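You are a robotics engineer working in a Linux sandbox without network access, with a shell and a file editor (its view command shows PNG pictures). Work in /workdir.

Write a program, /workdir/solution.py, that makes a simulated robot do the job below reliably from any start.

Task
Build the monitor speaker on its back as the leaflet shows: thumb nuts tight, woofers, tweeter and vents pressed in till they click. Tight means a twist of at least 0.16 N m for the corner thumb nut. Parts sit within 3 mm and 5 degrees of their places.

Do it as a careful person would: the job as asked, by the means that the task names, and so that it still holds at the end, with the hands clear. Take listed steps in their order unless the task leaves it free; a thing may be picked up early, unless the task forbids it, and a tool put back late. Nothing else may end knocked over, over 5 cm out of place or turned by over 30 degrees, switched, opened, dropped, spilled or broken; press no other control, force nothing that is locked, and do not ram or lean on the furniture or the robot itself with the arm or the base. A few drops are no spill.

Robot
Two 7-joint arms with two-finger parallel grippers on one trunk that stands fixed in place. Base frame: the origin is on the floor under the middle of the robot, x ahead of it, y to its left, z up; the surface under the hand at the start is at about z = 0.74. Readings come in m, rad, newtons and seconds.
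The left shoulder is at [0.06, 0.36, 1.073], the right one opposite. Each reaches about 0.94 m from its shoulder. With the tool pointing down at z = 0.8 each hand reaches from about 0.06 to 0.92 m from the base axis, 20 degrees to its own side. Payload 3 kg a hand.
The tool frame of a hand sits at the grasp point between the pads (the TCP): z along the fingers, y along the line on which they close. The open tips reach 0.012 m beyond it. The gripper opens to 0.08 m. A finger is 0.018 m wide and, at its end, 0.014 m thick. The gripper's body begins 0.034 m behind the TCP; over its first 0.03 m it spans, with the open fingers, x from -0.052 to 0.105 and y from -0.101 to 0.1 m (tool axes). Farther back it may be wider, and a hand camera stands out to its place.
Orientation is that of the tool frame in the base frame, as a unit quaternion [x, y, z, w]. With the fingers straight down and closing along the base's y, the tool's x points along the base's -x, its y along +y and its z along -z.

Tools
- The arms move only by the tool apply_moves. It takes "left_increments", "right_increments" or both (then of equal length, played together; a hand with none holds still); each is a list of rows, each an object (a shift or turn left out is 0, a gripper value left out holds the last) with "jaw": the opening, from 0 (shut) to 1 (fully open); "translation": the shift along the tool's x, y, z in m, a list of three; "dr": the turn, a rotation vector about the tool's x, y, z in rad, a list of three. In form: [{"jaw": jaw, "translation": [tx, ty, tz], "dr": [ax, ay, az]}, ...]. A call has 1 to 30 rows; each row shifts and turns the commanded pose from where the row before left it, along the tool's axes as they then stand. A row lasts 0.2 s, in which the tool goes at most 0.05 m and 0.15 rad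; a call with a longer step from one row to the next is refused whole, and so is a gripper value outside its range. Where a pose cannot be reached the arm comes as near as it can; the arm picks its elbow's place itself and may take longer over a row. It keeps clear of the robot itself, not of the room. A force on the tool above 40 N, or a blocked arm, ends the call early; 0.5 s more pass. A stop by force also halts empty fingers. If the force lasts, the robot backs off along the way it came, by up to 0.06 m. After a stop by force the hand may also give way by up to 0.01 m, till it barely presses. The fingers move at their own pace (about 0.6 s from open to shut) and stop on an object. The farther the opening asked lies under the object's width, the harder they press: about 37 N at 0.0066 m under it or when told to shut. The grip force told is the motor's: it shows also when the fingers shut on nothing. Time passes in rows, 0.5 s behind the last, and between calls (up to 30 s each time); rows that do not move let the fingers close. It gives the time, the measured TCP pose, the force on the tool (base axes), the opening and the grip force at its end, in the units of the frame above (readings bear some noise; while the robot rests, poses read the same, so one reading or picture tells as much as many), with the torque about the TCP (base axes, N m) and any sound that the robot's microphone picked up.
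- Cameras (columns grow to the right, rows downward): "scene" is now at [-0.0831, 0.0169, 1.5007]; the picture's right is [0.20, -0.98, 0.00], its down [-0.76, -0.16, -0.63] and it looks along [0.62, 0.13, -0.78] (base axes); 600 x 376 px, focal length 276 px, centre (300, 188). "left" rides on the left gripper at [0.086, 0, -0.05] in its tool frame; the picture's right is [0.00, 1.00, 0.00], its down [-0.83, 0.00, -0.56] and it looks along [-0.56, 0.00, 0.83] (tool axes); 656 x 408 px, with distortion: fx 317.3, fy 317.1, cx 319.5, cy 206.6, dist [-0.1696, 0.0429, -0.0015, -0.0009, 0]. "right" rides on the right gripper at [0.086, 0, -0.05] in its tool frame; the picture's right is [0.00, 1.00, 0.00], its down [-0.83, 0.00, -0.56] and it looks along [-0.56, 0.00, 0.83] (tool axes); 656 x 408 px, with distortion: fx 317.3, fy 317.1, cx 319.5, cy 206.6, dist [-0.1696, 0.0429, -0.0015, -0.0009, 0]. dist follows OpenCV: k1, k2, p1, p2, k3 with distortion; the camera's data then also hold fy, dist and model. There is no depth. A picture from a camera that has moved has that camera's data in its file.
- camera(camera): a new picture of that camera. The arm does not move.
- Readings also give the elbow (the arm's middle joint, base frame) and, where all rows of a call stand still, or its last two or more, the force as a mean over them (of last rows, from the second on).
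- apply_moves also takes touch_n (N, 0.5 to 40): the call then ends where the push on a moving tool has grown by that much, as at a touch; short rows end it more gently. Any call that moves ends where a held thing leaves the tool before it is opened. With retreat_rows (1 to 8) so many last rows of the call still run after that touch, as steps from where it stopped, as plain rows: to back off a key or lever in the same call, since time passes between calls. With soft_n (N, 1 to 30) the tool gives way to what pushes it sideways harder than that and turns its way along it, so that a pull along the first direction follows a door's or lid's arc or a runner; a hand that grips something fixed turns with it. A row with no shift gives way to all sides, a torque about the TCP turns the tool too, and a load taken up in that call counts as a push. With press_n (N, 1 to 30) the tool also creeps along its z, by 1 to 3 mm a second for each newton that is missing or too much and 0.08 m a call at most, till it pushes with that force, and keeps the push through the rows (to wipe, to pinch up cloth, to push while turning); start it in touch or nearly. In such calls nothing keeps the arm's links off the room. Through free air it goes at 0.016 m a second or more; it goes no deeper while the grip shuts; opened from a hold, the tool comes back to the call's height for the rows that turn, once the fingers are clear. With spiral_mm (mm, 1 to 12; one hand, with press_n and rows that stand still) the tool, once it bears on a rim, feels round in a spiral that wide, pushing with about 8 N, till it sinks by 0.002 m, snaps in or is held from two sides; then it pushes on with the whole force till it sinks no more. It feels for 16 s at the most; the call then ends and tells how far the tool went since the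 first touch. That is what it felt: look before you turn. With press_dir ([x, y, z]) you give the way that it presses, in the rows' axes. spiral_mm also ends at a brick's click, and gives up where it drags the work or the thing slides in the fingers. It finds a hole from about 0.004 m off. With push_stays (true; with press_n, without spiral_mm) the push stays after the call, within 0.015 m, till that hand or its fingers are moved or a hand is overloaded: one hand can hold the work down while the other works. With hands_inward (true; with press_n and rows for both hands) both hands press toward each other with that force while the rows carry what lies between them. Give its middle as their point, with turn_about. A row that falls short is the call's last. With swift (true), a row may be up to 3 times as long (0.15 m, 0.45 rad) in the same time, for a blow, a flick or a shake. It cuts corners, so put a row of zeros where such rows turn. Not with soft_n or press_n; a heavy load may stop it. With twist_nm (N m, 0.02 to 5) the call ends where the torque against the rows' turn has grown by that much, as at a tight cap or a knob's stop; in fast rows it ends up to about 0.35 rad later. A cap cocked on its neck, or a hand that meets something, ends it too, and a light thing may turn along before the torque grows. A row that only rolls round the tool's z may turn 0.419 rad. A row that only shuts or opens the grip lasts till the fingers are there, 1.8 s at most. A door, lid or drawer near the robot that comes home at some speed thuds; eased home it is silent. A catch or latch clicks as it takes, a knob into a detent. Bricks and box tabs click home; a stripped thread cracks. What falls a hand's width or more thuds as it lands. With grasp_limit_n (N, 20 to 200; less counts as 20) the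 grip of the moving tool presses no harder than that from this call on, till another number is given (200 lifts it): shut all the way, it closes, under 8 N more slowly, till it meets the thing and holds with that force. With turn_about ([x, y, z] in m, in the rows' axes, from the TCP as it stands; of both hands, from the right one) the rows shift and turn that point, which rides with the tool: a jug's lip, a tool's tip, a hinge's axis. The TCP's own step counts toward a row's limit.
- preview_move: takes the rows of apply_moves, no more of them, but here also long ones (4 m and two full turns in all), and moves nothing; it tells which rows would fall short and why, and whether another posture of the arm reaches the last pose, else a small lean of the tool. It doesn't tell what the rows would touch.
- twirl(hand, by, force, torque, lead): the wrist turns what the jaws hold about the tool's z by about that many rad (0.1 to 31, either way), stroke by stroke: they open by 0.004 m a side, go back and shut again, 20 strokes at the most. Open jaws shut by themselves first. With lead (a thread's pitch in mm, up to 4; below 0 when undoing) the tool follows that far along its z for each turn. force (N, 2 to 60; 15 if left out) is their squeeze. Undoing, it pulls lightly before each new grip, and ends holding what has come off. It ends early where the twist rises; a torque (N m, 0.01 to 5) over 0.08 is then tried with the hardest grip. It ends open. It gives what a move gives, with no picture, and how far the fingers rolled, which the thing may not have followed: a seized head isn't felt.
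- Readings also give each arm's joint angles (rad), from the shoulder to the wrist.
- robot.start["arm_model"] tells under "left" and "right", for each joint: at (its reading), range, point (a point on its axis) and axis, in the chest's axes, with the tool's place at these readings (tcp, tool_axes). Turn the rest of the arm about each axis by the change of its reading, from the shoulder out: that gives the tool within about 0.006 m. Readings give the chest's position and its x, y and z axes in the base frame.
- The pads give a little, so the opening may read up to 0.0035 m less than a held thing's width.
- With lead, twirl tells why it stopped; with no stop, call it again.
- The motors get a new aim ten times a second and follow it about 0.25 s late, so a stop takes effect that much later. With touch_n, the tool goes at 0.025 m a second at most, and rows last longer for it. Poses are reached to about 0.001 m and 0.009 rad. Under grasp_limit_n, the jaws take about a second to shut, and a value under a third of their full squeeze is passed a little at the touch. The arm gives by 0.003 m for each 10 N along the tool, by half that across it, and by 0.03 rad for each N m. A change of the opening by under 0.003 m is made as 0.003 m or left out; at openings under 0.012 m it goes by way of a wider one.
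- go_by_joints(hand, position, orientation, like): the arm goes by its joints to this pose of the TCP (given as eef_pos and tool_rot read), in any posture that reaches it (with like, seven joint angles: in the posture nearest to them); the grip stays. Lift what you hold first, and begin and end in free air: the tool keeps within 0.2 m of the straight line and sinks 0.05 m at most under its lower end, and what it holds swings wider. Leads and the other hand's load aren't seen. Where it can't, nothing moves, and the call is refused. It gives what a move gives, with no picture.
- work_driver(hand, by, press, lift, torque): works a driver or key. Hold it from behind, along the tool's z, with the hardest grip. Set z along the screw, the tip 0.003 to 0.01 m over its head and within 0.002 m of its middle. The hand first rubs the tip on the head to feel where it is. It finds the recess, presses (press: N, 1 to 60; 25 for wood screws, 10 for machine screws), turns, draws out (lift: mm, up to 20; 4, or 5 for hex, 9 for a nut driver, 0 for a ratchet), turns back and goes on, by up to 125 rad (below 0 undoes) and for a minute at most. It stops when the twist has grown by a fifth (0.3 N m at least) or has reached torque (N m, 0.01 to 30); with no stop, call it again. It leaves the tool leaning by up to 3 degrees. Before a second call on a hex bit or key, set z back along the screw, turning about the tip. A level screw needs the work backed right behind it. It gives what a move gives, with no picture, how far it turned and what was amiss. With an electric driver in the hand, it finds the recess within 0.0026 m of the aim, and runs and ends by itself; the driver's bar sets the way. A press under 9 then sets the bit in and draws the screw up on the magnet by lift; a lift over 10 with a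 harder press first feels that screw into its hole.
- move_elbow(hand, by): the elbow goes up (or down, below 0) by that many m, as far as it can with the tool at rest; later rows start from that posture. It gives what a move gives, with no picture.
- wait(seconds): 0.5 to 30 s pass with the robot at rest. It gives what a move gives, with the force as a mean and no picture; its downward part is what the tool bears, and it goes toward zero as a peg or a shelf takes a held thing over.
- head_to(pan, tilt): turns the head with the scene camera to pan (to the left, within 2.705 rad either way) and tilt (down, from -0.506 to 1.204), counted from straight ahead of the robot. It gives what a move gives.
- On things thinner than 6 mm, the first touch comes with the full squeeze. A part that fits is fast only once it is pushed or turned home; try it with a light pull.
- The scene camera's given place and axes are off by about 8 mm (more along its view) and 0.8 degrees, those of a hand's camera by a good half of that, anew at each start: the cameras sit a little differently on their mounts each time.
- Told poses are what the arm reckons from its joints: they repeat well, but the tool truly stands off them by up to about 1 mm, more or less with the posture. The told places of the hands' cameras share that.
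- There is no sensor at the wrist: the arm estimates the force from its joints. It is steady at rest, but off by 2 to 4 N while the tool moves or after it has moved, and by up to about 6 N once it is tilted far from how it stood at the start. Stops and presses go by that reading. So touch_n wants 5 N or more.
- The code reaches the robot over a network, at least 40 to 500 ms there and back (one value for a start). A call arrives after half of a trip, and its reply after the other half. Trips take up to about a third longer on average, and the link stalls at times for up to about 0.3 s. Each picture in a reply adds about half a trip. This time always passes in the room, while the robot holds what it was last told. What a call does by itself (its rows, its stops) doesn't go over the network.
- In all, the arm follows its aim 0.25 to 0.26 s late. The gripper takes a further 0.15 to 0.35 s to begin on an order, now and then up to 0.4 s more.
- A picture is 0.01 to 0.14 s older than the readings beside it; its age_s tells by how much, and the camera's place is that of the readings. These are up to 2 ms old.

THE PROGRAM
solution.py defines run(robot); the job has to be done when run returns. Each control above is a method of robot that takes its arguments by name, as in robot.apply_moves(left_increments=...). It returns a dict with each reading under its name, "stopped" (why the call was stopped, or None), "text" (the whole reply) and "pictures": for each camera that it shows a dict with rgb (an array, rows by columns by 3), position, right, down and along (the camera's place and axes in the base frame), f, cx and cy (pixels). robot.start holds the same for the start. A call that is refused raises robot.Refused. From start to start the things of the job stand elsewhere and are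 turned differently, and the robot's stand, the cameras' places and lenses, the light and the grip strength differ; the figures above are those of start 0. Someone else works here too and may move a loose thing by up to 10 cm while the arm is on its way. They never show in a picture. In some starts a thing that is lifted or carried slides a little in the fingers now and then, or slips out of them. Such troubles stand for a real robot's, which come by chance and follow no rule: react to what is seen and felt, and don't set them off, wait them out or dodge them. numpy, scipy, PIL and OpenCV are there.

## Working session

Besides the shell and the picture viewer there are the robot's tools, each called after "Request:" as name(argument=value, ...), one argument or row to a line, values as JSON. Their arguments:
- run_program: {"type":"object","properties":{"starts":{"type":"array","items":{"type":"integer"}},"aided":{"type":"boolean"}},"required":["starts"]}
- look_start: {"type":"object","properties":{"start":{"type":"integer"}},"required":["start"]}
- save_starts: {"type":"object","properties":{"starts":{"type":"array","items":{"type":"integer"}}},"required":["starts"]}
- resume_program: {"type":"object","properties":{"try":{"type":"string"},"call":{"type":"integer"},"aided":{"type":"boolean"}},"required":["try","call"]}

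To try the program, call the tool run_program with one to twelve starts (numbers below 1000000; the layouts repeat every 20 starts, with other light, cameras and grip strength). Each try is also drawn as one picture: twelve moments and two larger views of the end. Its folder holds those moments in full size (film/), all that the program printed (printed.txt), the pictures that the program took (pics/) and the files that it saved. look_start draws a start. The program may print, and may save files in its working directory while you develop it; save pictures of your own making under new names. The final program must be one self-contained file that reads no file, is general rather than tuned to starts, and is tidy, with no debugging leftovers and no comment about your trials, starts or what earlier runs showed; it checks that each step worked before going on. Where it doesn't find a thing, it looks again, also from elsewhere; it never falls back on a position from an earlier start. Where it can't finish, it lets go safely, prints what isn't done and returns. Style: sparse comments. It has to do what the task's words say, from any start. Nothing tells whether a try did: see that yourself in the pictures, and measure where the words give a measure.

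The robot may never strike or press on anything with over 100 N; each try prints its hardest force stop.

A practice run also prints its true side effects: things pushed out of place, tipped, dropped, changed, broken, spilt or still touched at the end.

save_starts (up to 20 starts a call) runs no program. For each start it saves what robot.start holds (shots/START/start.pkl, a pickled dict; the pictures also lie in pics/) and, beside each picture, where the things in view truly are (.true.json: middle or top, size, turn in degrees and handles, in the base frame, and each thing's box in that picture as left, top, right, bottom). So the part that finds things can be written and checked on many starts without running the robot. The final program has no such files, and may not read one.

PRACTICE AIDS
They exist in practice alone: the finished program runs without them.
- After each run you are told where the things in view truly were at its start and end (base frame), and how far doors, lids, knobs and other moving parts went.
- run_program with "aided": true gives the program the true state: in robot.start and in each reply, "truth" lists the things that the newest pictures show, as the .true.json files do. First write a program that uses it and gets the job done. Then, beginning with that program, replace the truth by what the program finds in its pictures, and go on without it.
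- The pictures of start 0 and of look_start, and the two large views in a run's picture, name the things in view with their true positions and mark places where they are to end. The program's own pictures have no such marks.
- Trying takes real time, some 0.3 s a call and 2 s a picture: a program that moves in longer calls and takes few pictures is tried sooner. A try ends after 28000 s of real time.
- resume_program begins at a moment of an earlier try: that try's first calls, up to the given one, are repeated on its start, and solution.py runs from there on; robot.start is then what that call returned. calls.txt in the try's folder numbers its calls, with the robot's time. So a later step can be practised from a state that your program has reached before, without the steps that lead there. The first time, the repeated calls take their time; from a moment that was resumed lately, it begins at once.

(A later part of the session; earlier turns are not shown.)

```bash
cd /workdir; cat src/e_arm.py src/f_bench.py
```

```text
# ---------------------------------------------------------------- arms

class Trouble(Exception):
    """A step went wrong."""


class Hopeless(Trouble):
    """Trying again would not help."""


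def upright(p, yaw, lean=(0, 0, 0)):
    """Tool pose with the fingers down, turned by yaw and then leaned (base axes)."""
    return pose(p, rot(lean) @ rz(yaw) @ DOWN)


def yaw_and_lean(T):
    axis = np.cross(-UP, T[:3, 2])
    lean = unit(axis) * np.arctan2(norm(axis), -T[2, 2])
    return yaw_of(rot(-lean) @ T[:3, :3] @ DOWN), lean


def rows_through(poses):
    steps = [offset(a, b) for a, b in zip(poses, poses[1:])]
    return [{'translation': step[:3].tolist(), 'dr': step[3:].tolist()} for step in steps]


def rolling(angle):
    n = int(abs(angle) / 0.41) + 1
    return [{'dr': [0, 0, angle / n]}] * n


def swaying(sway, n, grow=1.0):
    """Small offsets of the tool that sweep the play of a part over its seat, from and to rest."""
    k = np.arange(1, n + 1)
    size = grow * np.minimum(1, np.minimum(k, n - k) / 3)
    periods = (6.5, 6.5, 10) if sway[0] == sway[1] else (11, 6, 8.5)
    x, y, turn = (size * a * np.sin(2 * np.pi * k / period + phase)
                  for a, period, phase in zip(sway, periods, (np.pi / 2, 0, 0)))
    return [spot(*values) for values in zip(x, y, 0 * k, turn)]


class Arm:
    REACH, INNER, WRIST, TOOL = 0.775, 0.305, 150 * DEG, 0.24
    POSTURE = [-0.78, -0.5, 0, 2.6, 0, 1, -0.78]

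    def __init__(self, robot, readings, side):
        self.robot, self.readings, self.side = robot, readings, side
        self.sign = 1 if side == 'left' else -1
        self.shoulder = np.array([0.06, 0.36 * self.sign])
        self.home = upright([0.3, 0.6 * self.sign, 1.05], 0)
        self.lens_fix, self.white = np.eye(4), None
        self.aim = self.pose
        self.load = self.grip = None
        self.clicks, self.unreached = 0, []

    def read(self, name):
        return self.readings[f'{self.side}_{name}']

    @property
    def pose(self):
        return pose(self.read('eef_pos'), Rotation.from_quat(self.read('tool_rot')).as_matrix())

    @property
    def gap(self):
        return self.read('finger_gap')

    @property
    def hand(self):
        return [solid.moved(self.pose) for solid in HAND_BODY + fingers(self.gap)]

    def over(self, goal):
        return self.pose[2, 3] - goal[2, 3]

    def holds(self, grip):
        if self.read('finger_force') <= 1.5:
            self.readings.update(self.robot.wait(seconds=0.5), stopped=self.readings['stopped'])
        return 3 * MM < self.gap < grip.width + 3 * MM and self.read('finger_force') > 1.5

    def call(self, control, **arguments):
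        try:
            reply = getattr(self.robot, control)(**arguments)
        except self.robot.Refused as refusal:
            raise Trouble(f'{control} was refused: {refusal}')
        self.readings.update(reply)
        self.clicks += 'snap' in reply['text']
        if self.load:
            self.load.T = self.pose @ inv(self.grip.T)
            if not self.holds(self.grip):
                lost, self.load, self.aim = self.load, None, self.pose
                lost.state = 'lost'
                raise Trouble(f'the {lost.part.name} slipped out of the fingers')
        return reply

    def play(self, rows, **options):
        return self.call('apply_moves', **{self.side + '_increments': rows}, **options)

    def look(self):
        picture = self.call('camera', camera=self.side)['pictures'][self.side]
        view = View(picture, self.lens_fix, self.pose, self.gap, self.white)
        view.carried = self.load.body if self.load else []
        return view

    @property
    def twist(self):
        """The upper arm's roll. It creeps as the arm works, until the wrist runs out of turn."""
        return abs(self.read('joint angles')[2])

    def lift_elbow(self):
        if self.twist > 0.5:
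            with suppress(Trouble):
                self.call('move_elbow', hand=self.side, by=0.3)

    def unwind(self):
        if self.twist > 0.4 and not self.load:
            with suppress(Trouble):
                self.call('go_by_joints', hand=self.side, position=self.home[:3, 3].tolist(),
                          orientation=Rotation.from_matrix(self.home[:3, :3]).as_quat().tolist(), like=self.POSTURE)
                self.aim = self.pose

    def wrist_point(self, T):
        return T[:2, 3] - self.TOOL * T[:2, 2]

    def stretch(self, T):
        return norm(self.wrist_point(T) - self.shoulder) + 0.09 * tilt_of(T) ** 2

    def wrist(self, p, yaw):
        """The last joint's turn away from the middle of its range."""
        d = p[:2] - self.shoulder
        return wrap(yaw - np.arctan2(d[1], d[0]) + self.sign * 45 * DEG)

    def strain(self, T):
        """Small where the pose is easy for the arm, infinite where it is out of reach."""
        stretch, wrist = self.stretch(T), abs(self.wrist(T[:3, 3], yaw_and_lean(T)[0]))
        if not self.INNER < stretch < self.REACH or wrist > self.WRIST or self.wrist_point(T)[0] < 0.2:
            return np.inf
        if sum(norm(T[:2, 3] - U[:2, 3]) < 0.02 and norm(offset(T, U)[3:]) < 0.5 for U in self.unreached) > 1:
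            return np.inf
        return (wrist / self.WRIST) ** 2 + ramp(stretch, 0.68, self.REACH) + ramp(stretch, 0.34, self.INNER)

    def path(self, start, goal, step):
        """Poses from start to goal that keep off the shoulder and turn the way that the wrist allows."""
        (yaw0, lean0), (yaw1, lean1) = yaw_and_lean(start), yaw_and_lean(goal)
        p0, p1 = start[:3, 3], goal[:3, 3]
        turn = wrap(yaw1 - yaw0)
        if abs(turn) > 0.3 or norm(p1 - p0) > 0.05:
            swing = wrap(self.wrist(p0, 0) - self.wrist(p1, 0))
            turn = self.wrist(p1, yaw1) - self.wrist(p0, yaw0) + swing
        angle = abs(turn) + norm(lean1 - lean0)
        n = int(np.ceil(max(norm(p1 - p0) / step, angle / min(0.14, 10 * step), 1)))
        poses = [upright(p0 + t * (p1 - p0), yaw0 + t * turn, lean0 + t * (lean1 - lean0))
                 for t in np.linspace(0, 1, n + 1)]
        spokes = [self.wrist_point(T) - self.shoulder for T in poses]
        least = min(self.INNER, norm(spokes[0]), norm(spokes[-1]))
        poses = [shifted(T, [*unit(d) * max(0, least - norm(d)), 0]) for T, d in zip(poses, spokes)]
        if any(norm(offset(a, b)[:3]) > 0.049 for a, b in zip(poses, poses[1:])):
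            return self.path(start, goal, 0.8 * step)
        return poses[1:]

    def move(self, *goals, step=0.045, opening=None, **options):
        """Goes through the goals, and tells whether it got there without a stop."""
        poses = [self.aim]
        for goal in goals:
            poses += self.path(poses[-1], goal, step)
        rows = rows_through(poses)
        if opening is not None:
            rows[0]['jaw'] = min(opening / 0.08, 1)
        for i in range(0, len(rows), 30):
            stopped = self.play(rows[i:i + 30], **options)['stopped']
            if stopped:
                break
        off = offset(poses[-1], self.pose)
        arrived = not stopped and norm(off[:3]) < 5 * MM and norm(off[3:]) < 0.03
        self.aim = poses[-1] if arrived else self.pose
        return arrived

    def go(self, goal, **options):
        """The force reading is rough while the arm moves, so one stop is not yet an obstacle."""
        if not self.move(goal, **options) and not self.move(goal, **{**options, 'touch_n': 9}):
            self.unreached += [goal] * (0 if self.twist > 1 else 1 if self.readings['stopped'] else 2)
            raise Trouble(f'the {self.side} arm did not get where it was sent')

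    def rise(self, height):
        self.go(backed(self.aim, height), step=0.015)

    def settle(self, goal):
        """Goes to the goal and works off what the joints' friction leaves of the way."""
        self.go(goal, touch_n=12)
        for _ in range(3):
            off = offset(goal, self.pose)
            if norm(off[:2]) < 0.45 * MM and abs(off[5]) < 0.004:
                break
            self.aim = nudge(goal, off / 2)
            self.go(goal)

    def lower(self, goal, force=7):
        """Goes down onto the goal, or until it touches. Gives the height that is left."""
        for _ in range(3):
            before = self.over(goal)
            self.move(goal, step=0.005, touch_n=force)
            if not 2.5 * MM < self.over(goal) < before - 1 * MM:
                break
        return self.over(goal)

    def press(self, force, offsets, **options):
        reply = self.play(rows_through([np.eye(4), *offsets]), press_n=force, **options)
        self.aim = self.pose
        return reply

    def roll(self, angle, before=(), **options):
        """Turns about the fingers' axis, clockwise from above, after the rows given."""
        self.play([*before, *rolling(angle), {}, {}], **options)
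        self.aim = nudge(self.aim, [0, 0, 0, 0, 0, angle])

    def stroke(self, angle, force):
        """Opens, turns back by the angle, grips and turns on with a slight push. Tells whether it has hold."""
        self.aim = nudge(self.aim, [0, 0, 0, 0, 0, -angle])
        self.roll(angle, [{'jaw': 0.38}, {'translation': [0, 0, -1 * MM]}, *rolling(-angle), {'jaw': 0},
                          {'translation': [0, 0, 1 * MM]}], grasp_limit_n=force)
        return self.gap > 15 * MM

    def meets_twist(self, torque):
        """Whether what is between the fingers resists a turn with that torque."""
        reply = self.call('twirl', hand=self.side, by=0.6, force=40, torque=torque)
        self.aim = self.pose
        return 'rose to the torque' in reply['text']

    def jaw(self, opening, **options):
        if self.play([{'jaw': min(opening / 0.08, 1)}], **options)['stopped']:
            self.aim = self.pose

    def take(self, thing, grip):
        x, _, z = offset(grip.on(thing.T), self.pose)[:3]
        self.play([{'jaw': 0}, *[{}] * (5 if thing.part.soft else 0)], grasp_limit_n=20 if thing.part.soft else 200)
        if grip.slant:
            self.rise(15 * MM)
        if not self.holds(grip) or self.gap < 0.3 * grip.width:
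            self.jaw(grip.opening)
            raise Trouble(f'the fingers missed the {thing.part.name}')
        self.load, self.grip = thing, grip.at(nudge(grip.T, [x, 0, z, 0, 0, 0]))

    def release(self):
        thing, self.load = self.load, None
        self.jaw(self.grip.width + 10 * MM)
        return thing


# ---------------------------------------------------------------- the table and what lies on it

SAFE = 0.93
SURVEY = ((0.43, 0.36, 1.03), (0.62, 0.36, 1.0), (0.62, 0.09, 1.0), (0.43, 0.09, 1.03))


def overlook(x, y, z):
    return upright([x, y, z], 0, [0, 15 * DEG, 0])


class Bench:
    """Keeps track of the things on the table, and moves the hands safely among them."""

    def __init__(self, robot):
        readings = dict(robot.start)
        self.arms = [Arm(robot, readings, side) for side in ('left', 'right')]
        self.speaker = self.rack = self.leaflet = None
        self.loose, self.filled, self.faults = [], [], []
        self.strangers = self.clutter = self.room = np.zeros((0, 3))

    def other(self, arm):
        return self.arms[arm is self.arms[0]]

    def things(self, *but):
        return [t for t in (self.speaker, self.rack, self.leaflet, *self.loose) if t and t not in but and t.state != 'lost']

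    def solids(self, *but):
        return [solid for thing in self.things(*but) for solid in thing.body]

    def points(self, *but):
        return np.vstack([apply(thing.T, thing.part.points) for thing in self.things(*but)])

    def place(self, seat, yaw=0):
        return self.speaker.T @ seat.T @ spot(yaw=yaw)

    def racked(self):
        return [t for t in self.loose if t.slot is not None and t.state == 'resting'
                and all(t is not arm.load for arm in self.arms) and norm(offset(self.rack.T @ t.slot, t.T)) < 0.01]

    # ---- moving

    def clearance(self, T, gap, points):
        """The least distance from the hand at T to those of the points that are not below its fingertips."""
        bottom = hand_bottom(T, gap)
        return hand_distance(T, gap, points[points[:, 2] > bottom - 0.5 * MM]) if bottom >= TABLE + 1 * MM else 0.0

    def cost(self, arm, T, gap, points):
        strain = arm.strain(T)
        clear = self.clearance(T, gap, points) if strain < np.inf else 0
        if clear < 2.5 * MM:
            return np.inf
        return strain + 5 * ramp(clear, 25 * MM, 0) ** 2 + 4 * ramp(self.clearance(T, gap, self.clutter), 8 * MM, 0)

    def travel(self, arm, goal, opening=None, alone=True):
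        """Goes up, across and gently down. Near the leaflet it draws back before it turns."""
        if alone:
            self.park(self.other(arm))
        height = SAFE
        if arm.load:
            hang = max(T[2, 3] - apply(T @ inv(arm.grip.T), arm.load.part.points)[:, 2].min() for T in (arm.aim, goal))
            height += max(0, hang - 0.07)
        route = [raised(T, max(0, height - T[2, 3])) for T in (arm.aim, goal)]
        if self.leaflet:
            leaflet = apply(self.leaflet.T, LEAFLET.points)
            reach = arm.load.part.radius + 0.03 if arm.load else 0
            for T in arm.path(*route, 0.045)[:-1]:
                if self.clearance(T, 0.08, leaflet) < 20 * MM or self.leaflet.solids[0].distance(T[:3, 3]) < reach:
                    back = self.leaflet.p[0] - max(0.07, reach - 0.04)
                    route[1:1] = [shifted(T, [min(0, back - T[0, 3]), 0, 0]) for T in route]
                    break
        for T in route:
            if norm(offset(arm.aim, T)) > 1 * MM:
                arm.go(T, opening=opening if T is route[-1] else None)
                arm.lift_elbow()
        if goal[2, 3] < height or (opening and abs(arm.gap - opening) > 2 * MM):
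            arm.go(goal, opening=opening, touch_n=12)

    def park(self, arm):
        if norm(offset(arm.aim, arm.home)) > 0.02:
            self.travel(arm, arm.home, alone=False)
            arm.unwind()

    # ---- looking

    def look_round(self, shift=(0, 0)):
        views = []
        for arm in self.arms:
            for x, y, z in SURVEY:
                self.travel(arm, overlook(x + shift[0], arm.sign * y + shift[1], z), None if arm.load else 0.08)
                views.append((arm, arm.look()))
            if arm.white is None:
                arm.white = np.median([view.white for _, view in views[-len(SURVEY):]], 0)
        return views

    def begin(self):
        """Finds the baffle, learns on it how the hand cameras sit, and then finds everything else."""
        for shift in ((0, 0), (-0.05, 0.04), (-0.08, -0.04)):
            views = self.look_round(shift)
            for _, T in Plan([view for _, view in views]).matches(BAFFLE, 1):
                baffle = Thing(BAFFLE, T)
                if all(self.calibrate(arm, baffle) for arm in self.arms[::-1]):
                    self.study(views)
                    self.strangers = self.clutter
                    return
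        raise Trouble('the front baffle was not found')

    def calibrate(self, arm, baffle):
        T, middle, views = baffle.T, baffle.p[:2], []
        azimuth = np.arctan2(*(middle - arm.shoulder)[::-1])
        for turn, z, back in ((45, 0.97, 0.03), (-25, 0.89, 0), (-95, 0.96, 0.03), (-165, 0.89, 0)):
            yaw = azimuth + arm.sign * turn * DEG
            goal = upright([*middle, z] - rz(yaw) @ [back, 0, 0], yaw)
            arm.go(goal) if views else self.travel(arm, goal)
            views.append(arm.look())
        around = [[0, 0, 0], *(rz(a * DEG) @ [0.024, 0, 0] for a in range(0, 360, 60))]
        for radius, turn, centres in ((0.018, 4 * DEG, around), (0.004, 0, around[:1])):
            fits = []
            for view in views:
                tries = (locate(view, BAFFLE, shifted(T, centre + z * MM * UP), radius, turn, FREE)
                         for z in (0, -8, 8) for centre in centres)
                fits += islice((found for found in tries if found.share > 0.8), 1)
            if len(fits) < 3:
                return False
            lens_fix, T, error = calibrate(fits)
            for view in views:
                view.T = view.told @ lens_fix
        if error < 0.5:
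            arm.lens_fix, baffle.T = lens_fix, T
        return error < 0.5

    def study(self, views):
        """Finds afresh everything that rests on the table."""
        for arm, view in views:
            view.T, view.white = view.told @ arm.lens_fix, arm.white
        views, racked = [view for _, view in views], self.racked()
        held, places = [arm.load for arm in self.arms], [thing.p for thing in self.things()]
        resting = [thing for thing in self.loose if thing not in held and thing.state == 'resting' and thing.on_table]
        self.loose = [thing for thing in self.loose if thing not in resting + racked]
        if not self.leaflet:
            self.leaflet = next((Thing(LEAFLET, T) for score, T in Plan(views).matches(LEAFLET, 1) if score > 0.5), None)
        for T in Plan(views, self.solids(self.speaker, self.rack)).find(Speaker(self.filled)):
            self.speaker = Thing(Speaker(self.filled), self.same_way(T, self.speaker))
        if not self.rack:
            racked = [Thing(part, slot, slot) for part, slot in zip([LONG_BOARD] * 2 + [SHORT_BOARD] * 2, Rack.slots)]
        for T in Plan(views, self.solids(self.rack)).find(Rack(racked)):
            self.rack = Thing(Rack(), T)
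        if self.rack:
            self.loose += [Thing(board.part, self.rack.T @ board.slot, board.slot) for board in racked]
        for part in (BAFFLE, WOOFER, CROSSOVER, PAD, TWEETER, LYING_VENT, NUT):
            count = sum(seat.part.name == part.name and seat not in self.filled for seat in SEATS)
            alike = [thing for thing in self.loose if thing.part.name == part.name]
            lost = [thing for thing in alike if thing.state == 'lost']
            count -= len(alike) - len(lost)
            found = Plan(views, self.solids()).find(part, count, self.strangers[:None if lost else 0]) if count > 0 else []
            missing = [Thing(part, thing.T, state='lost') for thing in resting if thing.part.name == part.name
                       and all(norm(thing.p - T[:3, 3]) > 0.01 for T in found)]
            self.loose = [thing for thing in self.loose if thing not in lost] + (lost + missing)[:count - len(found)]
            for T in found:
                known = not lost or any(norm(T[:3, 3] - p) < 0.01 for p in places)
                self.loose.append(Thing(part, T, state='resting' if known else 'lost'))
        self.clutter, self.room = Plan(views, self.solids()).clutter()

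    def survey(self):
        views = self.look_round(np.random.uniform([-0.07, -0.05], [0, 0.05]))
        lost = [thing for thing in self.loose if thing.state == 'lost']
        self.study(views)
        for thing in lost:
            if thing in self.loose:
                hunt = Hunt([view for _, view in views], thing.part, self.things(), self.strangers)
                merit, T = hunt.find((0.58, 0), (0.28, 0.55))
                thing.T = T if merit > 0.18 else thing.T

    @staticmethod
    def same_way(T, thing):
        """The frame looks the same from both ends: this keeps the end that was its front."""
        return T @ spot(yaw=180) if thing and T[:3, 0] @ thing.T[:3, 0] < 0 else T

    def whole(self, thing):
        """The thing by which this one is found, its looks, and the boards that stand in it."""
        racked = self.racked()
        return (self.rack, Rack(racked), racked) if thing in racked else (thing, thing.part, [])

    def sight(self, view, thing):
        """Whether the view shows the thing about where it was; if so, its place is corrected."""
        thing, part, boards = self.whole(thing)
        T, turn, freedom, solids = thing.T, 2.5 * DEG, ON_TABLE, self.solids(thing, *boards)
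        if thing is self.speaker:
            T, freedom = shifted(T, (TABLE - T[2, 3]) * UP), (20, 20, 1, 0, 0, 20)
        elif len(part.turns) == 1:
            turn, freedom = 0, (20, 20, 0, 0, 0, 0)
        found = locate(view, part, T, 6 * MM, turn, freedom, solids)
        seen = found.shows(part)
        if found.share < part.least + 0.12:
            wide = locate(view, part, T, 18 * MM, 4 * turn, freedom, solids)
            unmoved = norm(offset(found.T, wide.T)[:3]) < 1 * MM and norm(offset(found.T, T)[:3]) < 3 * MM
            found = wide if wide.share > found.share + 0.05 else found
            seen = found.shows(part, 0.65 if unmoved else 1)
        if seen:
            thing.move(found.T, boards)
        return seen

    def look_for(self, arm, thing):
        """Seeks a thing that is not where it was: first round that place, then over the whole table."""
        thing.part = LYING_VENT if thing.part is VENT else thing.part
        thing, part, boards = self.whole(thing)
        (x, y), lost, found = thing.p[:2], thing.state == 'lost', []
        views = self.look_from(arm, [overlook(np.clip(x - 0.03, 0.36, 0.62), np.clip(y + side, -0.5, 0.5), 1.0)
                                     for side in (-0.06, 0.06)])
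        if views and not isinstance(part, Board):
            plan = Plan(views, self.solids(thing, *boards), (x, y), [0.15 + part.radius] * 2)
            found = plan.find(part, 1, self.strangers[:None if lost else 0])
        if found and not lost:
            thing.move(self.same_way(found[0], thing) if thing is self.speaker else found[0], boards)
        elif not (thing in self.loose and self.hunt(arm, thing, views, found + [thing.T])):
            self.survey()

    def look_from(self, arm, poses):
        views, points = [], self.points()
        for goal in poses:
            if arm.strain(goal) < np.inf and self.clearance(goal, 0.08, points) > 25 * MM:
                self.travel(arm, goal, None if arm.load else 0.08)
                views.append(arm.look())
        return views

    def hunt(self, arm, thing, views, likely, glimpse=None):
        """Looks at the thing's place from all round. Tells whether it lies near there, in whatever pose."""
        part, (place, half) = thing.part, (thing.p, 0.16) if glimpse is None else (glimpse, 0.07)
        middle = np.clip(place[:2], [0.38, -0.55], [0.68, 0.55])
        yaws = np.arctan2(*(middle - arm.shoulder)[::-1]) + arm.sign * np.array([45, -25, -95, -165]) * DEG
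        views = views + self.look_from(arm, [upright([*middle, 1.0] - rz(yaw) @ [0.06, 0, 0], yaw) for yaw in yaws])
        if len(views) < 2:
            return False
        likely = likely + [self.place(seat) for seat in SEATS if seat.part is part and seat not in self.filled]
        if thing.slot is not None:
            likely += [self.rack.T @ thing.slot @ spot(x) for x in range(-60, 61, 6)]
        merit, T = Hunt(views, part, self.things(thing), self.strangers).find(place[:2], (half, half), likely)
        # Tints tell little on the speaker and the rack, so a weak fit counts there if a second look repeats it.
        weak = merit > 0.22 and any(norm(other.p[:2] - T[:2, 3]) < 0.14 for other in (self.speaker, self.rack) if other)
        if merit < 0.42 and not (weak and glimpse is not None and norm(T[:3, 3] - glimpse) < 4 * MM):
            return weak and glimpse is None and self.hunt(arm, thing, views[:2], [], T[:3, 3])
        thing.T, thing.state = T, 'askew'
        level = flat(*T[:2, 3], TABLE, yaw_of(T @ inv(part.rest))) @ part.rest
        if part is LYING_VENT:
            thing.part = VENT if T[2, 2] > 0.7 else part
        elif thing.slot is None and norm(offset(level, T) * [1, 1, 1, 0.03, 0.03, 0]) < 3 * MM:
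            thing.T, thing.state = level, 'resting'
        return True

    def measure_load(self, arm, view, least):
        """Corrects how the load sits in the fingers, if enough of its edges agree."""
        load = arm.load
        found = locate_held(view, load.part.as_held(arm.grip, arm.gap), load.T, arm.pose, load.part.in_hand)
        if found.share > least and found.count >= 10:
            load.T, arm.grip = found.T, arm.grip.at(inv(found.T) @ arm.pose)

    # ---- taking and leaving

    def pick(self, arm, thing, grip):
        """Takes the thing, or else finds out where it has gone."""
        self.travel(arm, backed(grip.on(thing.T), thing.part.hover * MM), grip.opening)
        if thing.state == 'askew':
            thing.state = 'lost'
        elif not self.sight(arm.look(), thing):
            self.look_for(arm, thing)
            return False
        goal = grip.on(thing.T)
        arm.settle(backed(goal, 20 * MM))
        if arm.lower(goal, 8) > 3 * MM:
            arm.rise(25 * MM)
            raise Trouble(f'the fingers met something on their way to the {thing.part.name}')
        arm.take(thing, grip)
        thing.state = 'resting'
        arm.rise(30 * MM)
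        return True

    def free_place(self, arm, thing, grip, laid, suits=lambda T: True, dearest=4):
        """The nearest free place on the table where this hand can set the thing down, laid that way."""
        part, points = thing.part, self.points(thing)
        spots = self.room[(self.room[:, 2] > part.radius + 0.012) & between(self.room[:, 0], 0.3, 0.7), :2]
        spots = list(spots) + [thing.origin] + ([] if thing is arm.load or thing.state != 'resting' else [thing.p[:2]])
        for xy in sorted(spots, key=lambda xy: norm(xy - thing.p[:2])):
            poses = [flat(*xy, TABLE, yaw * DEG) @ laid for yaw in range(0, 360, 30)]
            if np.hypot(*(points[:, :2] - xy).T).min() < part.radius + (0.012 if part.radius > 0.035 else 0.03):
                continue
            for T in sorted(poses, key=lambda T: arm.strain(T @ grip.T)):
                if self.cost(arm, T @ grip.T, grip.opening, points) < dearest and suits(T):
                    return T

    def set_down(self, arm, T):
        goal = T @ arm.grip.T
        self.travel(arm, raised(goal, 30 * MM))
        arm.settle(raised(goal, 22 * MM))
        arm.lower(raised(goal, -1.5 * MM))
        thing = arm.release()
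        thing.T = T
        if tilt_of(T @ inv(thing.part.rest)) > 2 * DEG or isinstance(thing.part, Board) and thing not in self.racked():
            thing.state = 'lost'
        arm.rise(40 * MM)
```

```bash
cd /workdir; cat src/g_job.py
```

```text
# ---------------------------------------------------------------- the job

LEANS = (0, -15, 15, -26, 26, -36, 36, -46, 46)


class Job(Bench):
    def build(self):
        self.begin()
        for _ in range(3):
            if not (self.speaker and self.rack):
                self.survey()
        if not (self.speaker and self.rack):
            raise Trouble('the frame or the rack of boards was not found')
        for step in STEPS:
            if step[0].part is LONG_BOARD:
                self.make_room()
            for seat in sorted(step, key=lambda seat: -self.arms[0].stretch(self.place(seat))):
                self.fill(seat)

    def fill(self, seat):
        for attempts_left in range(7, -1, -1):
            try:
                self.free_hands()
                if attempts_left in (4, 1):
                    self.survey()
                arm = self.fetch(seat)
                thing = arm.load
                self.mount(arm, seat)
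                break
            except Trouble as trouble:
                print(f'{seat.part.name}: {trouble}')
                if not attempts_left or isinstance(trouble, Hopeless):
                    raise
        self.loose.remove(thing)
        self.filled.append(seat)
        self.speaker.part = Speaker(self.filled)

    def free_hands(self):
        for arm in self.arms:
            if arm.load:
                T = self.place_for_load(arm)
                if T is None:
                    raise Trouble(f'there is no room to put the {arm.load.part.name} down')
                self.set_down(arm, T)

    def place_for_load(self, arm):
        thing, grip = arm.load, arm.grip
        if thing.slot is not None and tilt_of(grip.T) < 30 * DEG and arm.strain(self.rack.T @ thing.slot @ grip.T) < np.inf:
            return self.rack.T @ thing.slot
        laid = thing.part.laid(grip)
        if laid is None:
            laid = pose(R=DOWN) @ inv(grip.T)
            laid = raised(laid, max(-apply(laid, thing.part.points)[:, 2].min(), 14 * MM))
        return self.free_place(arm, thing, grip, laid)

    # ---- getting a part into the right hand

    def best_turn(self, arm, seat, grip, thing):
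        """The cost, the yaw and the height of release of the best way into the seat."""
        points = self.points(thing)
        return min((self.cost(arm, raised(self.place(seat, yaw) @ grip.T, height), grip.width + 10 * MM, points)
                    + 2 * k ** 0.5, yaw, height)
                   for yaw in seat.part.symmetry for k, height in enumerate(seat.part.let_go(grip)))

    def best_way(self, thing, seat, at_seat):
        """The cost, the hand and the grip with which the thing is best taken to the seat."""
        best, points = (np.inf, None, None), self.points(thing)
        for arm in self.arms:
            for grip in thing.part.grips:
                last = self.other(arm) if thing.part is LYING_VENT else arm
                key = last, seat, seat.part.grips[0] if isinstance(seat.part, Round) else grip
                if key not in at_seat:
                    at_seat[key] = self.best_turn(*key, thing)[0] + grip.cost
                if at_seat[key] < best[0]:
                    cost = at_seat[key] + self.cost(arm, thing.T @ grip.T, grip.opening, points)
                    best = (cost, arm, grip) if cost < best[0] else best
        return best

    def choose(self, seat, at_seat):
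        """The thing for the seat, with the other empty seats of its kind in mind."""
        things = [thing for thing in self.loose if thing.part.name == seat.part.name]
        for thing in things:
            if thing.state != 'resting' or norm(thing.p - self.place(seat)[:3, 3]) < 0.025:
                return thing
        seats = [seat] + [s for s in SEATS if s.part is seat.part and s is not seat and s not in self.filled]
        if things:
            costs = [[min(self.best_way(thing, s, at_seat)[0], 30) for thing in things] for s in seats[:len(things)]]
            return things[linear_sum_assignment(costs)[1][0]]

    def fetch(self, seat):
        """Gives the hand that then holds a part for the seat."""
        for _ in range(12):
            at_seat = {}
            thing, arm = self.choose(seat, at_seat), None
            if not thing:
                self.survey()
            elif thing.state == 'lost':
                self.look_for(self.arms[int(thing.p[1] < 0)], thing)
            elif thing.state == 'askew':
                arm = self.retrieve(thing, seat)
            else:
                _, arm, grip = self.best_way(thing, seat, at_seat)
                if arm:
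                    self.pick(arm, thing, grip)
                elif not self.relay(thing, seat):
                    self.survey()
            if arm and arm.load:
                return self.hand_over(arm, LYING_VENT.by_flange, VENT) if thing.part is LYING_VENT else arm
        raise Hopeless(f'no {seat.part.name} was found within reach')

    @contextmanager
    def ahead(self, seat):
        """Pretends for a while that the steps before the seat's are done."""
        done = [s for s in SEATS[:SEATS.index(seat)] if s.part is not seat.part]
        now = self.speaker.part, self.loose
        self.speaker.part = Speaker({*done, *self.filled})
        self.loose = [thing for thing in self.loose if all(thing.part.name != s.part.name for s in done)]
        yield
        self.speaker.part, self.loose = now

    def ways_out(self, thing):
        """Cost, hand and grip of the ways to lift the thing at all, the best first."""
        part, askew, ways = thing.part, thing.state == 'askew', []
        points = self.points() if askew else self.points(thing)
        for grip in part.grips + part.spare:
            square = thing.T @ grip.T
            for T in [square] * askew + [nudge(plumb(square), [0, 0, 0, 0, lean * DEG, 0]) for lean in LEANS]:
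                level = np.arctan2(T[2, 1], -T[2, 2])
                for slant in {np.clip(level, -a * DEG, a * DEG) for a in (part.slants if abs(level) > 0.1 else [0])}:
                    ways += self.depths(thing, grip, nudge(T, [0, 0, 0, slant, 0, 0]), slant, points)
        return sorted((way for way in ways if way[0] < np.inf), key=lambda way: way[0])

    def depths(self, thing, grip, deepest, slant, points):
        """The ways to lift the thing with the tool at that pose or somewhat higher."""
        askew, turns = thing.state == 'askew', slant if grip.width < 60 * MM else 0
        least = max(TABLE + 1.3 * MM - hand_bottom(deepest, grip.opening), 0 if askew else 3 * MM * (tilt_of(deepest) > 0.1))
        clear = apply(thing.T, thing.part.points)[:, 2].min() + 1.5 * MM - hand_bottom(deepest, grip.opening)
        for lift in {max(lift, least) for lift in ((0, 5 * MM, 10 * MM, clear) if askew else [0])}:
            T = backed(deepest, lift)
            way = grip.at(nudge(inv(thing.T) @ T, [0, 0, 0, -turns, 0, 0]), turns)
            if T[2, 2] < -0.68 and (thing.part.pinched(inv(thing.T) @ T, way) if askew else lift < 5 * MM):
                cost = grip.cost + (tilt_of(T) + 1.3 * abs(slant)) / (15 * DEG) + (lift - least) / (8 * MM)
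                yield from ((cost + self.cost(arm, T, way.opening, points), arm, way) for arm in self.arms)

    def relay(self, thing, seat):
        """Moves a thing to a place from which a hand can take it to its seat. Tells whether there is one."""
        at_seat = {}

        def lean(T):
            return np.arccos(np.clip((T @ inv(thing.part.rest))[2, 2], -1, 1))

        def suits(T):
            before, thing.T = thing.T, flat(*T[:2, 3], TABLE, yaw_of(T @ inv(thing.part.rest))) @ thing.part.rest
            with self.ahead(seat):
                cost = self.best_way(thing, seat, at_seat)[0]
            thing.T = before
            return cost < min(at_seat.values()) + slack

        ways = [(arm, grip, thing.part.laid(grip)) for _, arm, grip in self.ways_out(thing) if thing.slot is None]
        ways = [way for way in ways if way[2] is not None and lean(way[2]) < max(lean(thing.T) - 40 * DEG, 45 * DEG)]
        ways.sort(key=lambda way: lean(way[2]) > 45 * DEG)
        ways = ways[:3] + [way for way in ways[3:] if way[0] is not ways[0][0]][:2]
        for slack, (arm, grip, laid) in product((2, 6), ways):
            T = self.free_place(arm, thing, grip, laid, suits, slack + 2)
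            if T is not None:
                if self.pick(arm, thing, grip):
                    self.set_down(arm, T)
                return True
        return False

    def make_room(self):
        """Moves those things aside that the walls of the speaker are going to hem in."""
        def lifting(thing):
            return min((way[0] for way in self.ways_out(thing)), default=np.inf)

        for seat in [seat for seat in SEATS if isinstance(seat.part, Round)]:
            with self.ahead(seat):
                thing = self.choose(seat, {})
                hemmed = thing and thing.state == 'resting' and not self.best_way(thing, seat, {})[1]
                later = lifting(thing) if hemmed else 0
            if hemmed and lifting(thing) < later - 1:
                try:
                    self.relay(thing, seat)
                except Trouble as trouble:
                    print(f'{seat.part.name}: {trouble}')
                    self.free_hands()

    def retrieve(self, thing, seat):
        """Picks up a fallen thing. Gives the hand that then holds it for the seat, unless it had to be put down again."""
        part, ways = thing.part, self.ways_out(thing)
        for _, arm, grip in ways:
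            usual = any(abs(g.width - grip.width) < 1 * MM and norm(offset(g.T, grip.T)[3:]) < 5 * DEG for g in part.grips)
            if usual and (part is LYING_VENT or self.best_turn(arm, seat, grip, thing)[0] < np.inf):
                self.pick(arm, thing, grip)
                return arm
        for passes in ([part.grips], [part.by_ends, part.grips]) if isinstance(part, Board) else []:
            for _, arm, grip in [way for way in ways if way[2].width < 10 * MM or len(passes) == 2][:16]:
                last = arm if len(passes) == 2 else self.other(arm)
                if self.best_turn(last, seat, part.grips[0], thing)[0] < np.inf and self.meeting(arm, grip, passes[0]):
                    self.pick(arm, thing, grip)
                    for grips in passes:
                        arm = self.hand_over(arm, grips, part)
                    return arm
        if not self.relay(thing, seat):
            if not (ways and self.carry_clear(thing, *ways[0][1:])):
                self.shove(thing)
            thing.state = 'lost'

    def carry_clear(self, thing, arm, grip):
        """Takes a thing as it lies to an open place. Tells whether there is one."""
        walls = KDTree(self.points(thing)[:, :2])
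        laid = shifted(thing.T, -np.array([*thing.p[:2], apply(thing.T, thing.part.points)[:, 2].min()]))
        T = self.free_place(arm, thing, grip, laid, lambda T: walls.query(T[:2, 3])[0] > thing.part.radius + 0.07, 8)
        if T is not None:
            self.pick(arm, thing, grip)
            self.set_down(arm, T)
        return T is not None

    def shove(self, thing):
        """Pushes a thing that lies hemmed in on the table some way toward where there is more room."""
        own, points, pushes = apply(thing.T, thing.part.points), self.points(thing), []
        walls = KDTree(np.vstack([points, self.clutter[::4]])[:, :2])
        for way, across in (rz(yaw_of(thing.T) + a * DEG).T[:2] for a in range(0, 360, 90)):
            for side in np.linspace((own @ across).min() + 8 * MM, (own @ across).max() - 8 * MM, 5):
                strip = own[np.abs(own @ across - side) < 8 * MM]
                before, after = (walls.query(strip[:, :2] + far * way[:2])[0].clip(0, 0.07) ** 0.5 for far in (0, 0.04))
                touch = [*(side * across + (strip @ way).min() * way)[:2], TABLE + 14 * MM]
                pushes.append((after.mean() - before.mean(), touch - 0.022 * way, touch + 0.03 * way))
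        for gain, start, end in sorted(pushes, key=lambda push: -push[0]):
            if gain > 0 and walls.query(start[:2])[0] > 12 * MM and between(end[0], 0.3, 0.78):
                cost, yaw, arm = min(((self.cost(arm, upright(start, yaw), 0, np.vstack([own, points]))
                                       + self.cost(arm, upright(end, yaw), 0, points), yaw, arm)
                                      for arm in self.arms for yaw in np.arange(0, 360, 20) * DEG), key=lambda way: way[0])
                if cost < np.inf:
                    self.travel(arm, upright(start + 20 * MM * UP, yaw), 1 * MM)
                    if arm.lower(upright(start, yaw)) < 2.5 * MM:
                        arm.move(upright(end, yaw), touch_n=12)
                    return arm.rise(30 * MM)

    def meeting(self, giver, held, grips):
        """The pose in which a hand best offers what it holds, and the grip by which the other takes it."""
        hand = np.vstack([solid.surface(0.008) for solid in HAND_BODY + fingers(held.width + 10 * MM)])
        best, choice = np.inf, None
        for grip in grips:
            clear = min(hand_distance(nudge(grip.T, [0, 0, -back, 0, 0, 0]), grip.opening, apply(held.T, hand))
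                        for back in (0, 0.03, 0.06))
            down, across = grip.T[:3, 2] + held.T[:3, 2], unit(grip.T[:3, 2] - held.T[:3, 2])
            if clear < 3 * MM or not 0.8 < norm(down) < 1.8:
                continue
            for heading in (0, -20, 20, -40, 40):
                way = rz(heading * DEG) @ [0, giver.sign, 0]
                R = np.c_[way, -UP, np.cross(UP, way)] @ np.array([across, unit(down), np.cross(across, unit(down))])
                T = pose([0.45, 0, 0.97] - R @ (held.T[:3, 3] + grip.T[:3, 3]) / 2, R)
                cost = giver.strain(T @ held.T) + self.other(giver).strain(T @ grip.T) + abs(heading) / 20 \
                    + grip.cost + 4 * ramp(clear, 25 * MM, 0) ** 2
                if cost < best:
                    best, choice = cost, (T @ held.T, grip)
        return choice

    def hand_over(self, giver, grips, part):
        """Passes a thing to the other hand, which takes it as that part by one of the grips."""
        taker, thing, meeting = self.other(giver), giver.load, self.meeting(giver, giver.grip, grips)
        if not meeting:
            raise Trouble('the other hand cannot take it over')
        offer, grip = meeting
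        self.travel(giver, offer)
        self.travel(taker, nudge(thing.T @ grip.T, [0, 0, -0.07, 0, 0, 0]), grip.opening, alone=False)
        taker.go(nudge(thing.T @ grip.T, [0, 0, -0.025, 0, 0, 0]), touch_n=10)
        found = locate_held(taker.look(), part, thing.T, giver.pose, (4, 2, 4, 2, 8, 2), giver.hand)
        if found.shows(part, 0.85):
            thing.T = found.T
        try:
            for _ in range(2):
                taker.move(thing.T @ grip.T, touch_n=8)
            if norm(offset(thing.T @ grip.T, taker.pose)[:3]) > (8 if isinstance(part, Board) else 5) * MM:
                raise Trouble('the other hand did not get to it')
            taker.take(thing, grip)
            giver.release()
            thing.part = part
        finally:
            idle = giver if taker.load else taker
            idle.go(nudge(idle.aim, [0, 0, -0.05, 0, 0, 0]), step=0.02)
        self.park(giver)
        return taker

    # ---- putting a part into its seat

    def mount(self, arm, seat):
        part, thing, clicks = seat.part, arm.load, arm.clicks
        yaw, height = self.approach(arm, seat)
        if isinstance(part, Board):
            self.slot_in(arm, seat, yaw, height)
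        elif part is PAD:
            arm.lower(raised(self.aim_at(arm, seat, yaw, height + 12 * MM), height - 1 * MM))
        elif isinstance(part, Plug):
            self.feel_in(arm, seat, yaw, part.let_go(arm.grip)[0])
        else:
            self.feel_in(arm, seat, yaw, (NUT.start if part is NUT else -1) * MM)
        if part is NUT:
            return self.tighten(arm, seat)
        arm.release()
        arm.rise((60 if part.radius > 0.03 else 30) * MM)
        thing.T = self.place(seat, yaw)
        if isinstance(part, Plug):
            self.press_home(arm, thing, clicks)
        elif not isinstance(part, Board):
            self.inspect(arm, thing, seat, yaw)
        elif height:
            self.inspect_board(self.other(arm), thing)

    def approach(self, arm, seat):
        """Brings the load high over its seat, and gives the yaw and the height at which to let it go."""
        for _ in range(3):
            cost, yaw, height = self.best_turn(arm, seat, arm.grip, arm.load)
            if cost == np.inf:
                raise Trouble('its seat is out of reach')
            goal = self.place(seat, yaw) @ arm.grip.T
            self.travel(arm, raised(goal, max(SAFE - goal[2, 3], 0.14 if seat.part is BAFFLE else 0)))
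            view = arm.look()
            if not isinstance(seat.part, Board):
                self.measure_load(arm, view, 0.55)
            if self.sight(view, self.speaker):
                return yaw, height
            self.look_for(arm, self.speaker)
        raise Trouble('the frame was not found')

    def aim_at(self, arm, seat, yaw, height):
        """Looks again from just over the seat, and sets the load that high over it."""
        arm.go(raised(self.place(seat, yaw) @ arm.grip.T, height + (50 if seat.part is BAFFLE else 8) * MM), touch_n=12)
        view = arm.look()
        self.measure_load(arm, view, 0.72)
        if seat.part is NUT and arm.grip.T[2, 3] > (NUT.top + 7) * MM:
            raise Trouble('it has slid to the fingertips')
        if not self.sight(view, self.speaker):
            yaw, _ = self.approach(arm, seat)
            arm.go(raised(self.place(seat, yaw) @ arm.grip.T, height + 8 * MM), touch_n=12)
        goal = self.place(seat, yaw) @ arm.grip.T
        arm.settle(raised(goal, height))
        return goal

    def sway_down(self, arm, part, goal, grow):
        """Lowers the load a little past its seat's rim, swaying it. Tells whether it went in."""
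        offsets = swaying(part.sway, 24, grow)
        heights = np.linspace(part.rim + 1.5, part.rim - 4.5, len(offsets)) * MM
        if arm.move(*[raised(goal, z) @ off for z, off in zip(heights, offsets)], touch_n=7):
            return True
        for more in (1.2, 2):
            if arm.over(goal) < (part.rim - 2.8) * MM:
                break
            if part is NUT:
                arm.press(8, [np.eye(4)] * 3, spiral_mm=2 * more)
            else:
                arm.press(6, swaying(part.sway, 18, grow * more))
        return arm.over(goal) < (part.rim - 2.8) * MM

    def push_down(self, arm, part, goal, depth):
        for _ in range(3):
            if arm.lower(raised(arm.aim, depth - arm.aim[2, 3] + goal[2, 3])) < 2.5 * MM:
                return True
            arm.press(6, swaying(part.sway, 12))
            if arm.over(goal) < depth + 2.5 * MM:
                return True
        return False

    def on_stud(self, arm, seat):
        view = arm.look()
        self.measure_load(arm, view, 0.6)
        self.sight(view, self.speaker)
        off = offset(self.place(seat), arm.load.T)
        return norm(off[:2]) < 3.5 * MM and off[2] < (NUT.rim - 1) * MM

    def feel_in(self, arm, seat, yaw, depth):
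        """Sets the load in until it is only depth over its seat."""
        part = seat.part
        for grow in (1, 1.3, 1.7):
            if grow > 1:
                yaw, _ = self.approach(arm, seat)
            goal = self.aim_at(arm, seat, yaw, (part.rim + 4) * MM)
            if self.sway_down(arm, part, goal, grow) and self.push_down(arm, part, goal, depth):
                if part is not NUT or self.on_stud(arm, seat):
                    return
            arm.rise((part.rim + 10) * MM - arm.over(goal))
        raise Trouble('it did not go in')

    def watch_from(self, arm, T):
        """A pose from which the other hand sees the face of a board that this one holds over T."""
        watcher, points, best = self.other(arm), self.points(arm.load), (np.inf, None)
        limb = np.linspace(arm.shoulder, arm.wrist_point(arm.pose), 20)
        for turn in [side + a for side in (90, 270) for a in range(-60, 61, 10)]:
            yaw = yaw_of(T) + turn * DEG
            for distance in (0.2, 0.24):
                goal = upright([*T[:2, 3], 0.97] - rz(yaw) @ [distance, 0, 0], yaw, rz(yaw) @ [0, -25 * DEG, 0])
                own = np.linspace(watcher.shoulder, watcher.wrist_point(goal), 20)
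                apart = np.linalg.norm(own[:, None] - limb, axis=-1).min()
                cost = watcher.strain(goal) / 2 + (wrap(turn - 90, 180) / 30) ** 2 + 20 * distance \
                    + 3 * ramp(apart, 0.28, 0.18)
                if cost < best[0] and apart > 0.18 and self.clearance(goal, 0.08, points) > 30 * MM:
                    best = cost, goal
        if best[1] is None:
            raise Trouble('the other hand cannot see the board')
        return best[1]

    def watch(self, arm, T):
        """Measures by the other hand's camera how the board sits. Gives its lower corners' heights over T."""
        view, board = self.other(arm).look(), arm.load
        frame = Thing(self.speaker.part, self.speaker.T)
        found = locate(view, frame.part, frame.T, 5 * MM, 0, (5, 5, 1, 0, 0, 1), self.solids(self.speaker) + arm.hand)
        if not found.shows(frame.part, 0.65):
            raise Trouble('the frame is not where it was')
        frame.T = found.T
        tool = frame.T @ inv(self.speaker.T) @ arm.pose
        found = locate_held(view, board.part, tool @ inv(arm.grip.T), tool, board.part.in_hand, arm.hand + frame.solids)
        if found.share > 0.5 and found.count >= 30:
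            arm.grip = arm.grip.at(inv(found.T) @ tool)
            board.T = arm.pose @ inv(arm.grip.T)
        return apply(board.T, [[s * board.part.radius, 0, 0] for s in (-1, 1)])[:, 2] - T[2, 3]

    def slot_in(self, arm, seat, yaw, height):
        part = seat.part
        self.travel(self.other(arm), self.watch_from(arm, self.place(seat)), 0.08, alone=False)
        for grow in (1, 1, 1.4, 1.4, 1.8):
            self.watch(arm, self.place(seat))
            arm.settle(raised(self.place(seat, yaw) @ arm.grip.T, (part.rim + 8) * MM))
            self.sight(arm.look(), self.speaker)
            self.watch(arm, self.place(seat))
            goal = self.place(seat, yaw) @ arm.grip.T
            arm.settle(raised(goal, (part.rim + 4) * MM))
            self.sway_down(arm, part, goal, grow)
            if self.watch(arm, self.place(seat)).max() < (part.rim - 2) * MM:
                goal = self.place(seat, yaw) @ arm.grip.T
                arm.go(raised(goal, arm.over(goal) - 1 * MM), touch_n=12)
                for _ in range(3):
                    if arm.lower(raised(goal, height - 2 * MM), 8) < 4 * MM:
                        return
                    arm.press(6, swaying(part.sway, 12, 0.7))
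            arm.rise((part.rim + 12) * MM - arm.over(goal))
        raise Trouble('it did not go into its slots')

    def stroke_room(self, arm, p, yaw):
        """The yaw at which a stroke on a nut at p begins, and how far it may turn."""
        points = self.points(self.speaker, *[t for t in self.loose if norm(t.p - p) < 0.02])

        def room(way):
            for a in np.arange(1, 19) * 10 * DEG:
                turned = upright(p + 16 * MM * UP, yaw + way * a)
                if arm.strain(turned) == np.inf or self.clearance(turned, 32 * MM, points) < 10 * MM:
                    return a - 10 * DEG
            return np.pi

        back, on = room(1), room(-1)
        if back + on < 0.5:
            raise Trouble('there is no room to turn it')
        stroke = min(back + on, 3.2)
        return yaw + stroke * back / (back + on), stroke

    def tighten(self, arm, seat):
        yaw = yaw_and_lean(arm.pose)[0]
        first, stroke = self.stroke_room(arm, self.place(seat)[:3, 3], yaw)
        arm.roll(max(0, wrap(yaw - first + stroke / 2) + stroke / 2))
        nut = arm.release()
        for angle in (44, 24, 24, 12):
            tight = self.run_down(arm, seat, angle)
            arm.jaw(32 * MM, grasp_limit_n=200)
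            arm.rise(30 * MM)
            if self.nut_height(arm, nut, seat) < 2.5 * MM and tight:
                return
        self.faults.append('a thumb nut is not tight')

    def run_down(self, arm, seat, angle):
        """Turns the nut by the angle with a light grip, then home with the hardest. Tells whether it is tight."""
        p = self.place(seat)[:3, 3] + 16 * MM * UP
        first, stroke = self.stroke_room(arm, self.place(seat)[:3, 3], yaw_and_lean(arm.pose)[0])
        arm.settle(upright(p, first - stroke))
        if not all(arm.stroke(stroke, 20) for _ in range(int(angle / stroke + 1))):
            return False
        # A hard twist may turn the frame; gripped across this spoke, the nut then stays between the pads.
        spoke, middle, spare = np.arctan2(*(p - self.speaker.p)[1::-1]), first - stroke / 2, (stroke - 0.5) / 2
        yaw = middle + np.clip(wrap(spoke - middle, np.pi), -spare, spare)
        arm.jaw(32 * MM)
        arm.settle(upright(p, yaw - 0.25))
        if not all(arm.stroke(0.5, 200) for _ in range(2)):
            return False
        arm.jaw(32 * MM)
        arm.go(upright(p, yaw + 0.25))
        return arm.meets_twist(0.18)

    def nut_height(self, arm, nut, seat):
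        """How far over the baffle the nut stands on its stud."""
        for _ in range(3):
            view = arm.look()
            if self.sight(view, self.speaker):
                fits = [fit([view], NUT, raised(self.place(seat), z), (0.3, 0.3, 2, 0, 0, 0)) for z in (0, 3 * MM, 6 * MM)]
                found = max(fits, key=lambda found: found.count)
                if found.shows(NUT, 0.8):
                    nut.T = found.T
                    return offset(self.place(seat), nut.T)[2]
            else:
                self.look_for(arm, self.speaker)
            self.travel(arm, raised(self.place(seat, self.best_turn(arm, seat, NUT.grips[0], nut)[1]) @ NUT.grips[0].T, 0.04))
        nut.state = 'lost'
        raise Trouble('it came off its stud')

    @staticmethod
    def check(thing, found, height, aside=np.inf):
        """Objects if the thing was found to stand higher than it should, or off to a side."""
        part, off = thing.part, offset(thing.T, found.T)
        lift = (apply(found.T, part.points) - apply(thing.T, part.points))[:, 2].max()
        print('inspect', part.name, (off / np.repeat([MM, DEG], 3)).round(1), round(lift / MM, 1), round(found.share, 2), found.count)
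        if found.shows(part, 0.85):
            thing.T = found.T
            if lift > height or norm(off[:2]) > aside:
                raise Trouble('it does not sit right')

    def inspect(self, arm, thing, seat, yaw):
        view = arm.look()
        if thing.part is not BAFFLE:
            self.sight(view, self.speaker)
        thing.T = self.place(seat, yaw)
        self.check(thing, locate_seated(view, thing.part, thing.T, self.speaker.solids), 3.2 * MM, 3 * MM)

    def inspect_board(self, watcher, board):
        """For a board that was left to slide the rest of its way down."""
        view, solids = watcher.look(), self.speaker.solids + self.other(watcher).hand
        fits = [fit([view], board.part, raised(board.T, z), (1, 1, 3, 0.1, 3, 0.1), solids, board.T)
                for z in np.arange(0, 40, 2) * MM]
        found = max(fits, key=lambda found: found.count)
        if found.share > 0.85 and not fits[0].shows(board.part):
            self.check(board, found, 5 * MM)

    def press_home(self, arm, plug, clicks):
        """Pushes on the flange with both fingertips, harder each time, until it clicks."""
        part, yaw, depth = plug.part, yaw_and_lean(arm.aim)[0], plug.p[2]
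        for forces in ((14, 26, 32), (26, 36)):
            self.check(plug, locate(arm.look(), part, plug.T, 3 * MM, 0, (2, 2, 2, 3, 3, 0), self.speaker.solids), 7 * MM)
            goal = upright([*plug.p[:2], depth + (part.top + 12) * MM], yaw)
            arm.go(raised(goal, 12 * MM), opening=part.apart * MM, touch_n=12)
            arm.settle(raised(goal, 8 * MM))
            arm.lower(goal)
            for force in forces:
                if arm.clicks == clicks:
                    arm.press(force, [np.eye(4)] * 8)
            arm.rise(30 * MM)
            if arm.clicks > clicks:
                return
        self.faults.append(f'a {part.name} did not click')

    def finish(self):
        try:
            self.free_hands()
        except Trouble as trouble:
            print(f'could not put down what was held: {trouble}')
        for arm in self.arms:
            with suppress(Trouble):
                self.park(arm)


def run(robot):
    job = Job(robot)
    try:
        job.build()
    except Exception as trouble:
        print(f'stopped: {trouble}')
    job.finish()
    faults = job.faults + [f'a {seat.part.name} is not fitted' for seat in SEATS if seat not in job.filled]
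    print('not done: ' + '; '.join(faults) if faults else 'the speaker is built')
```

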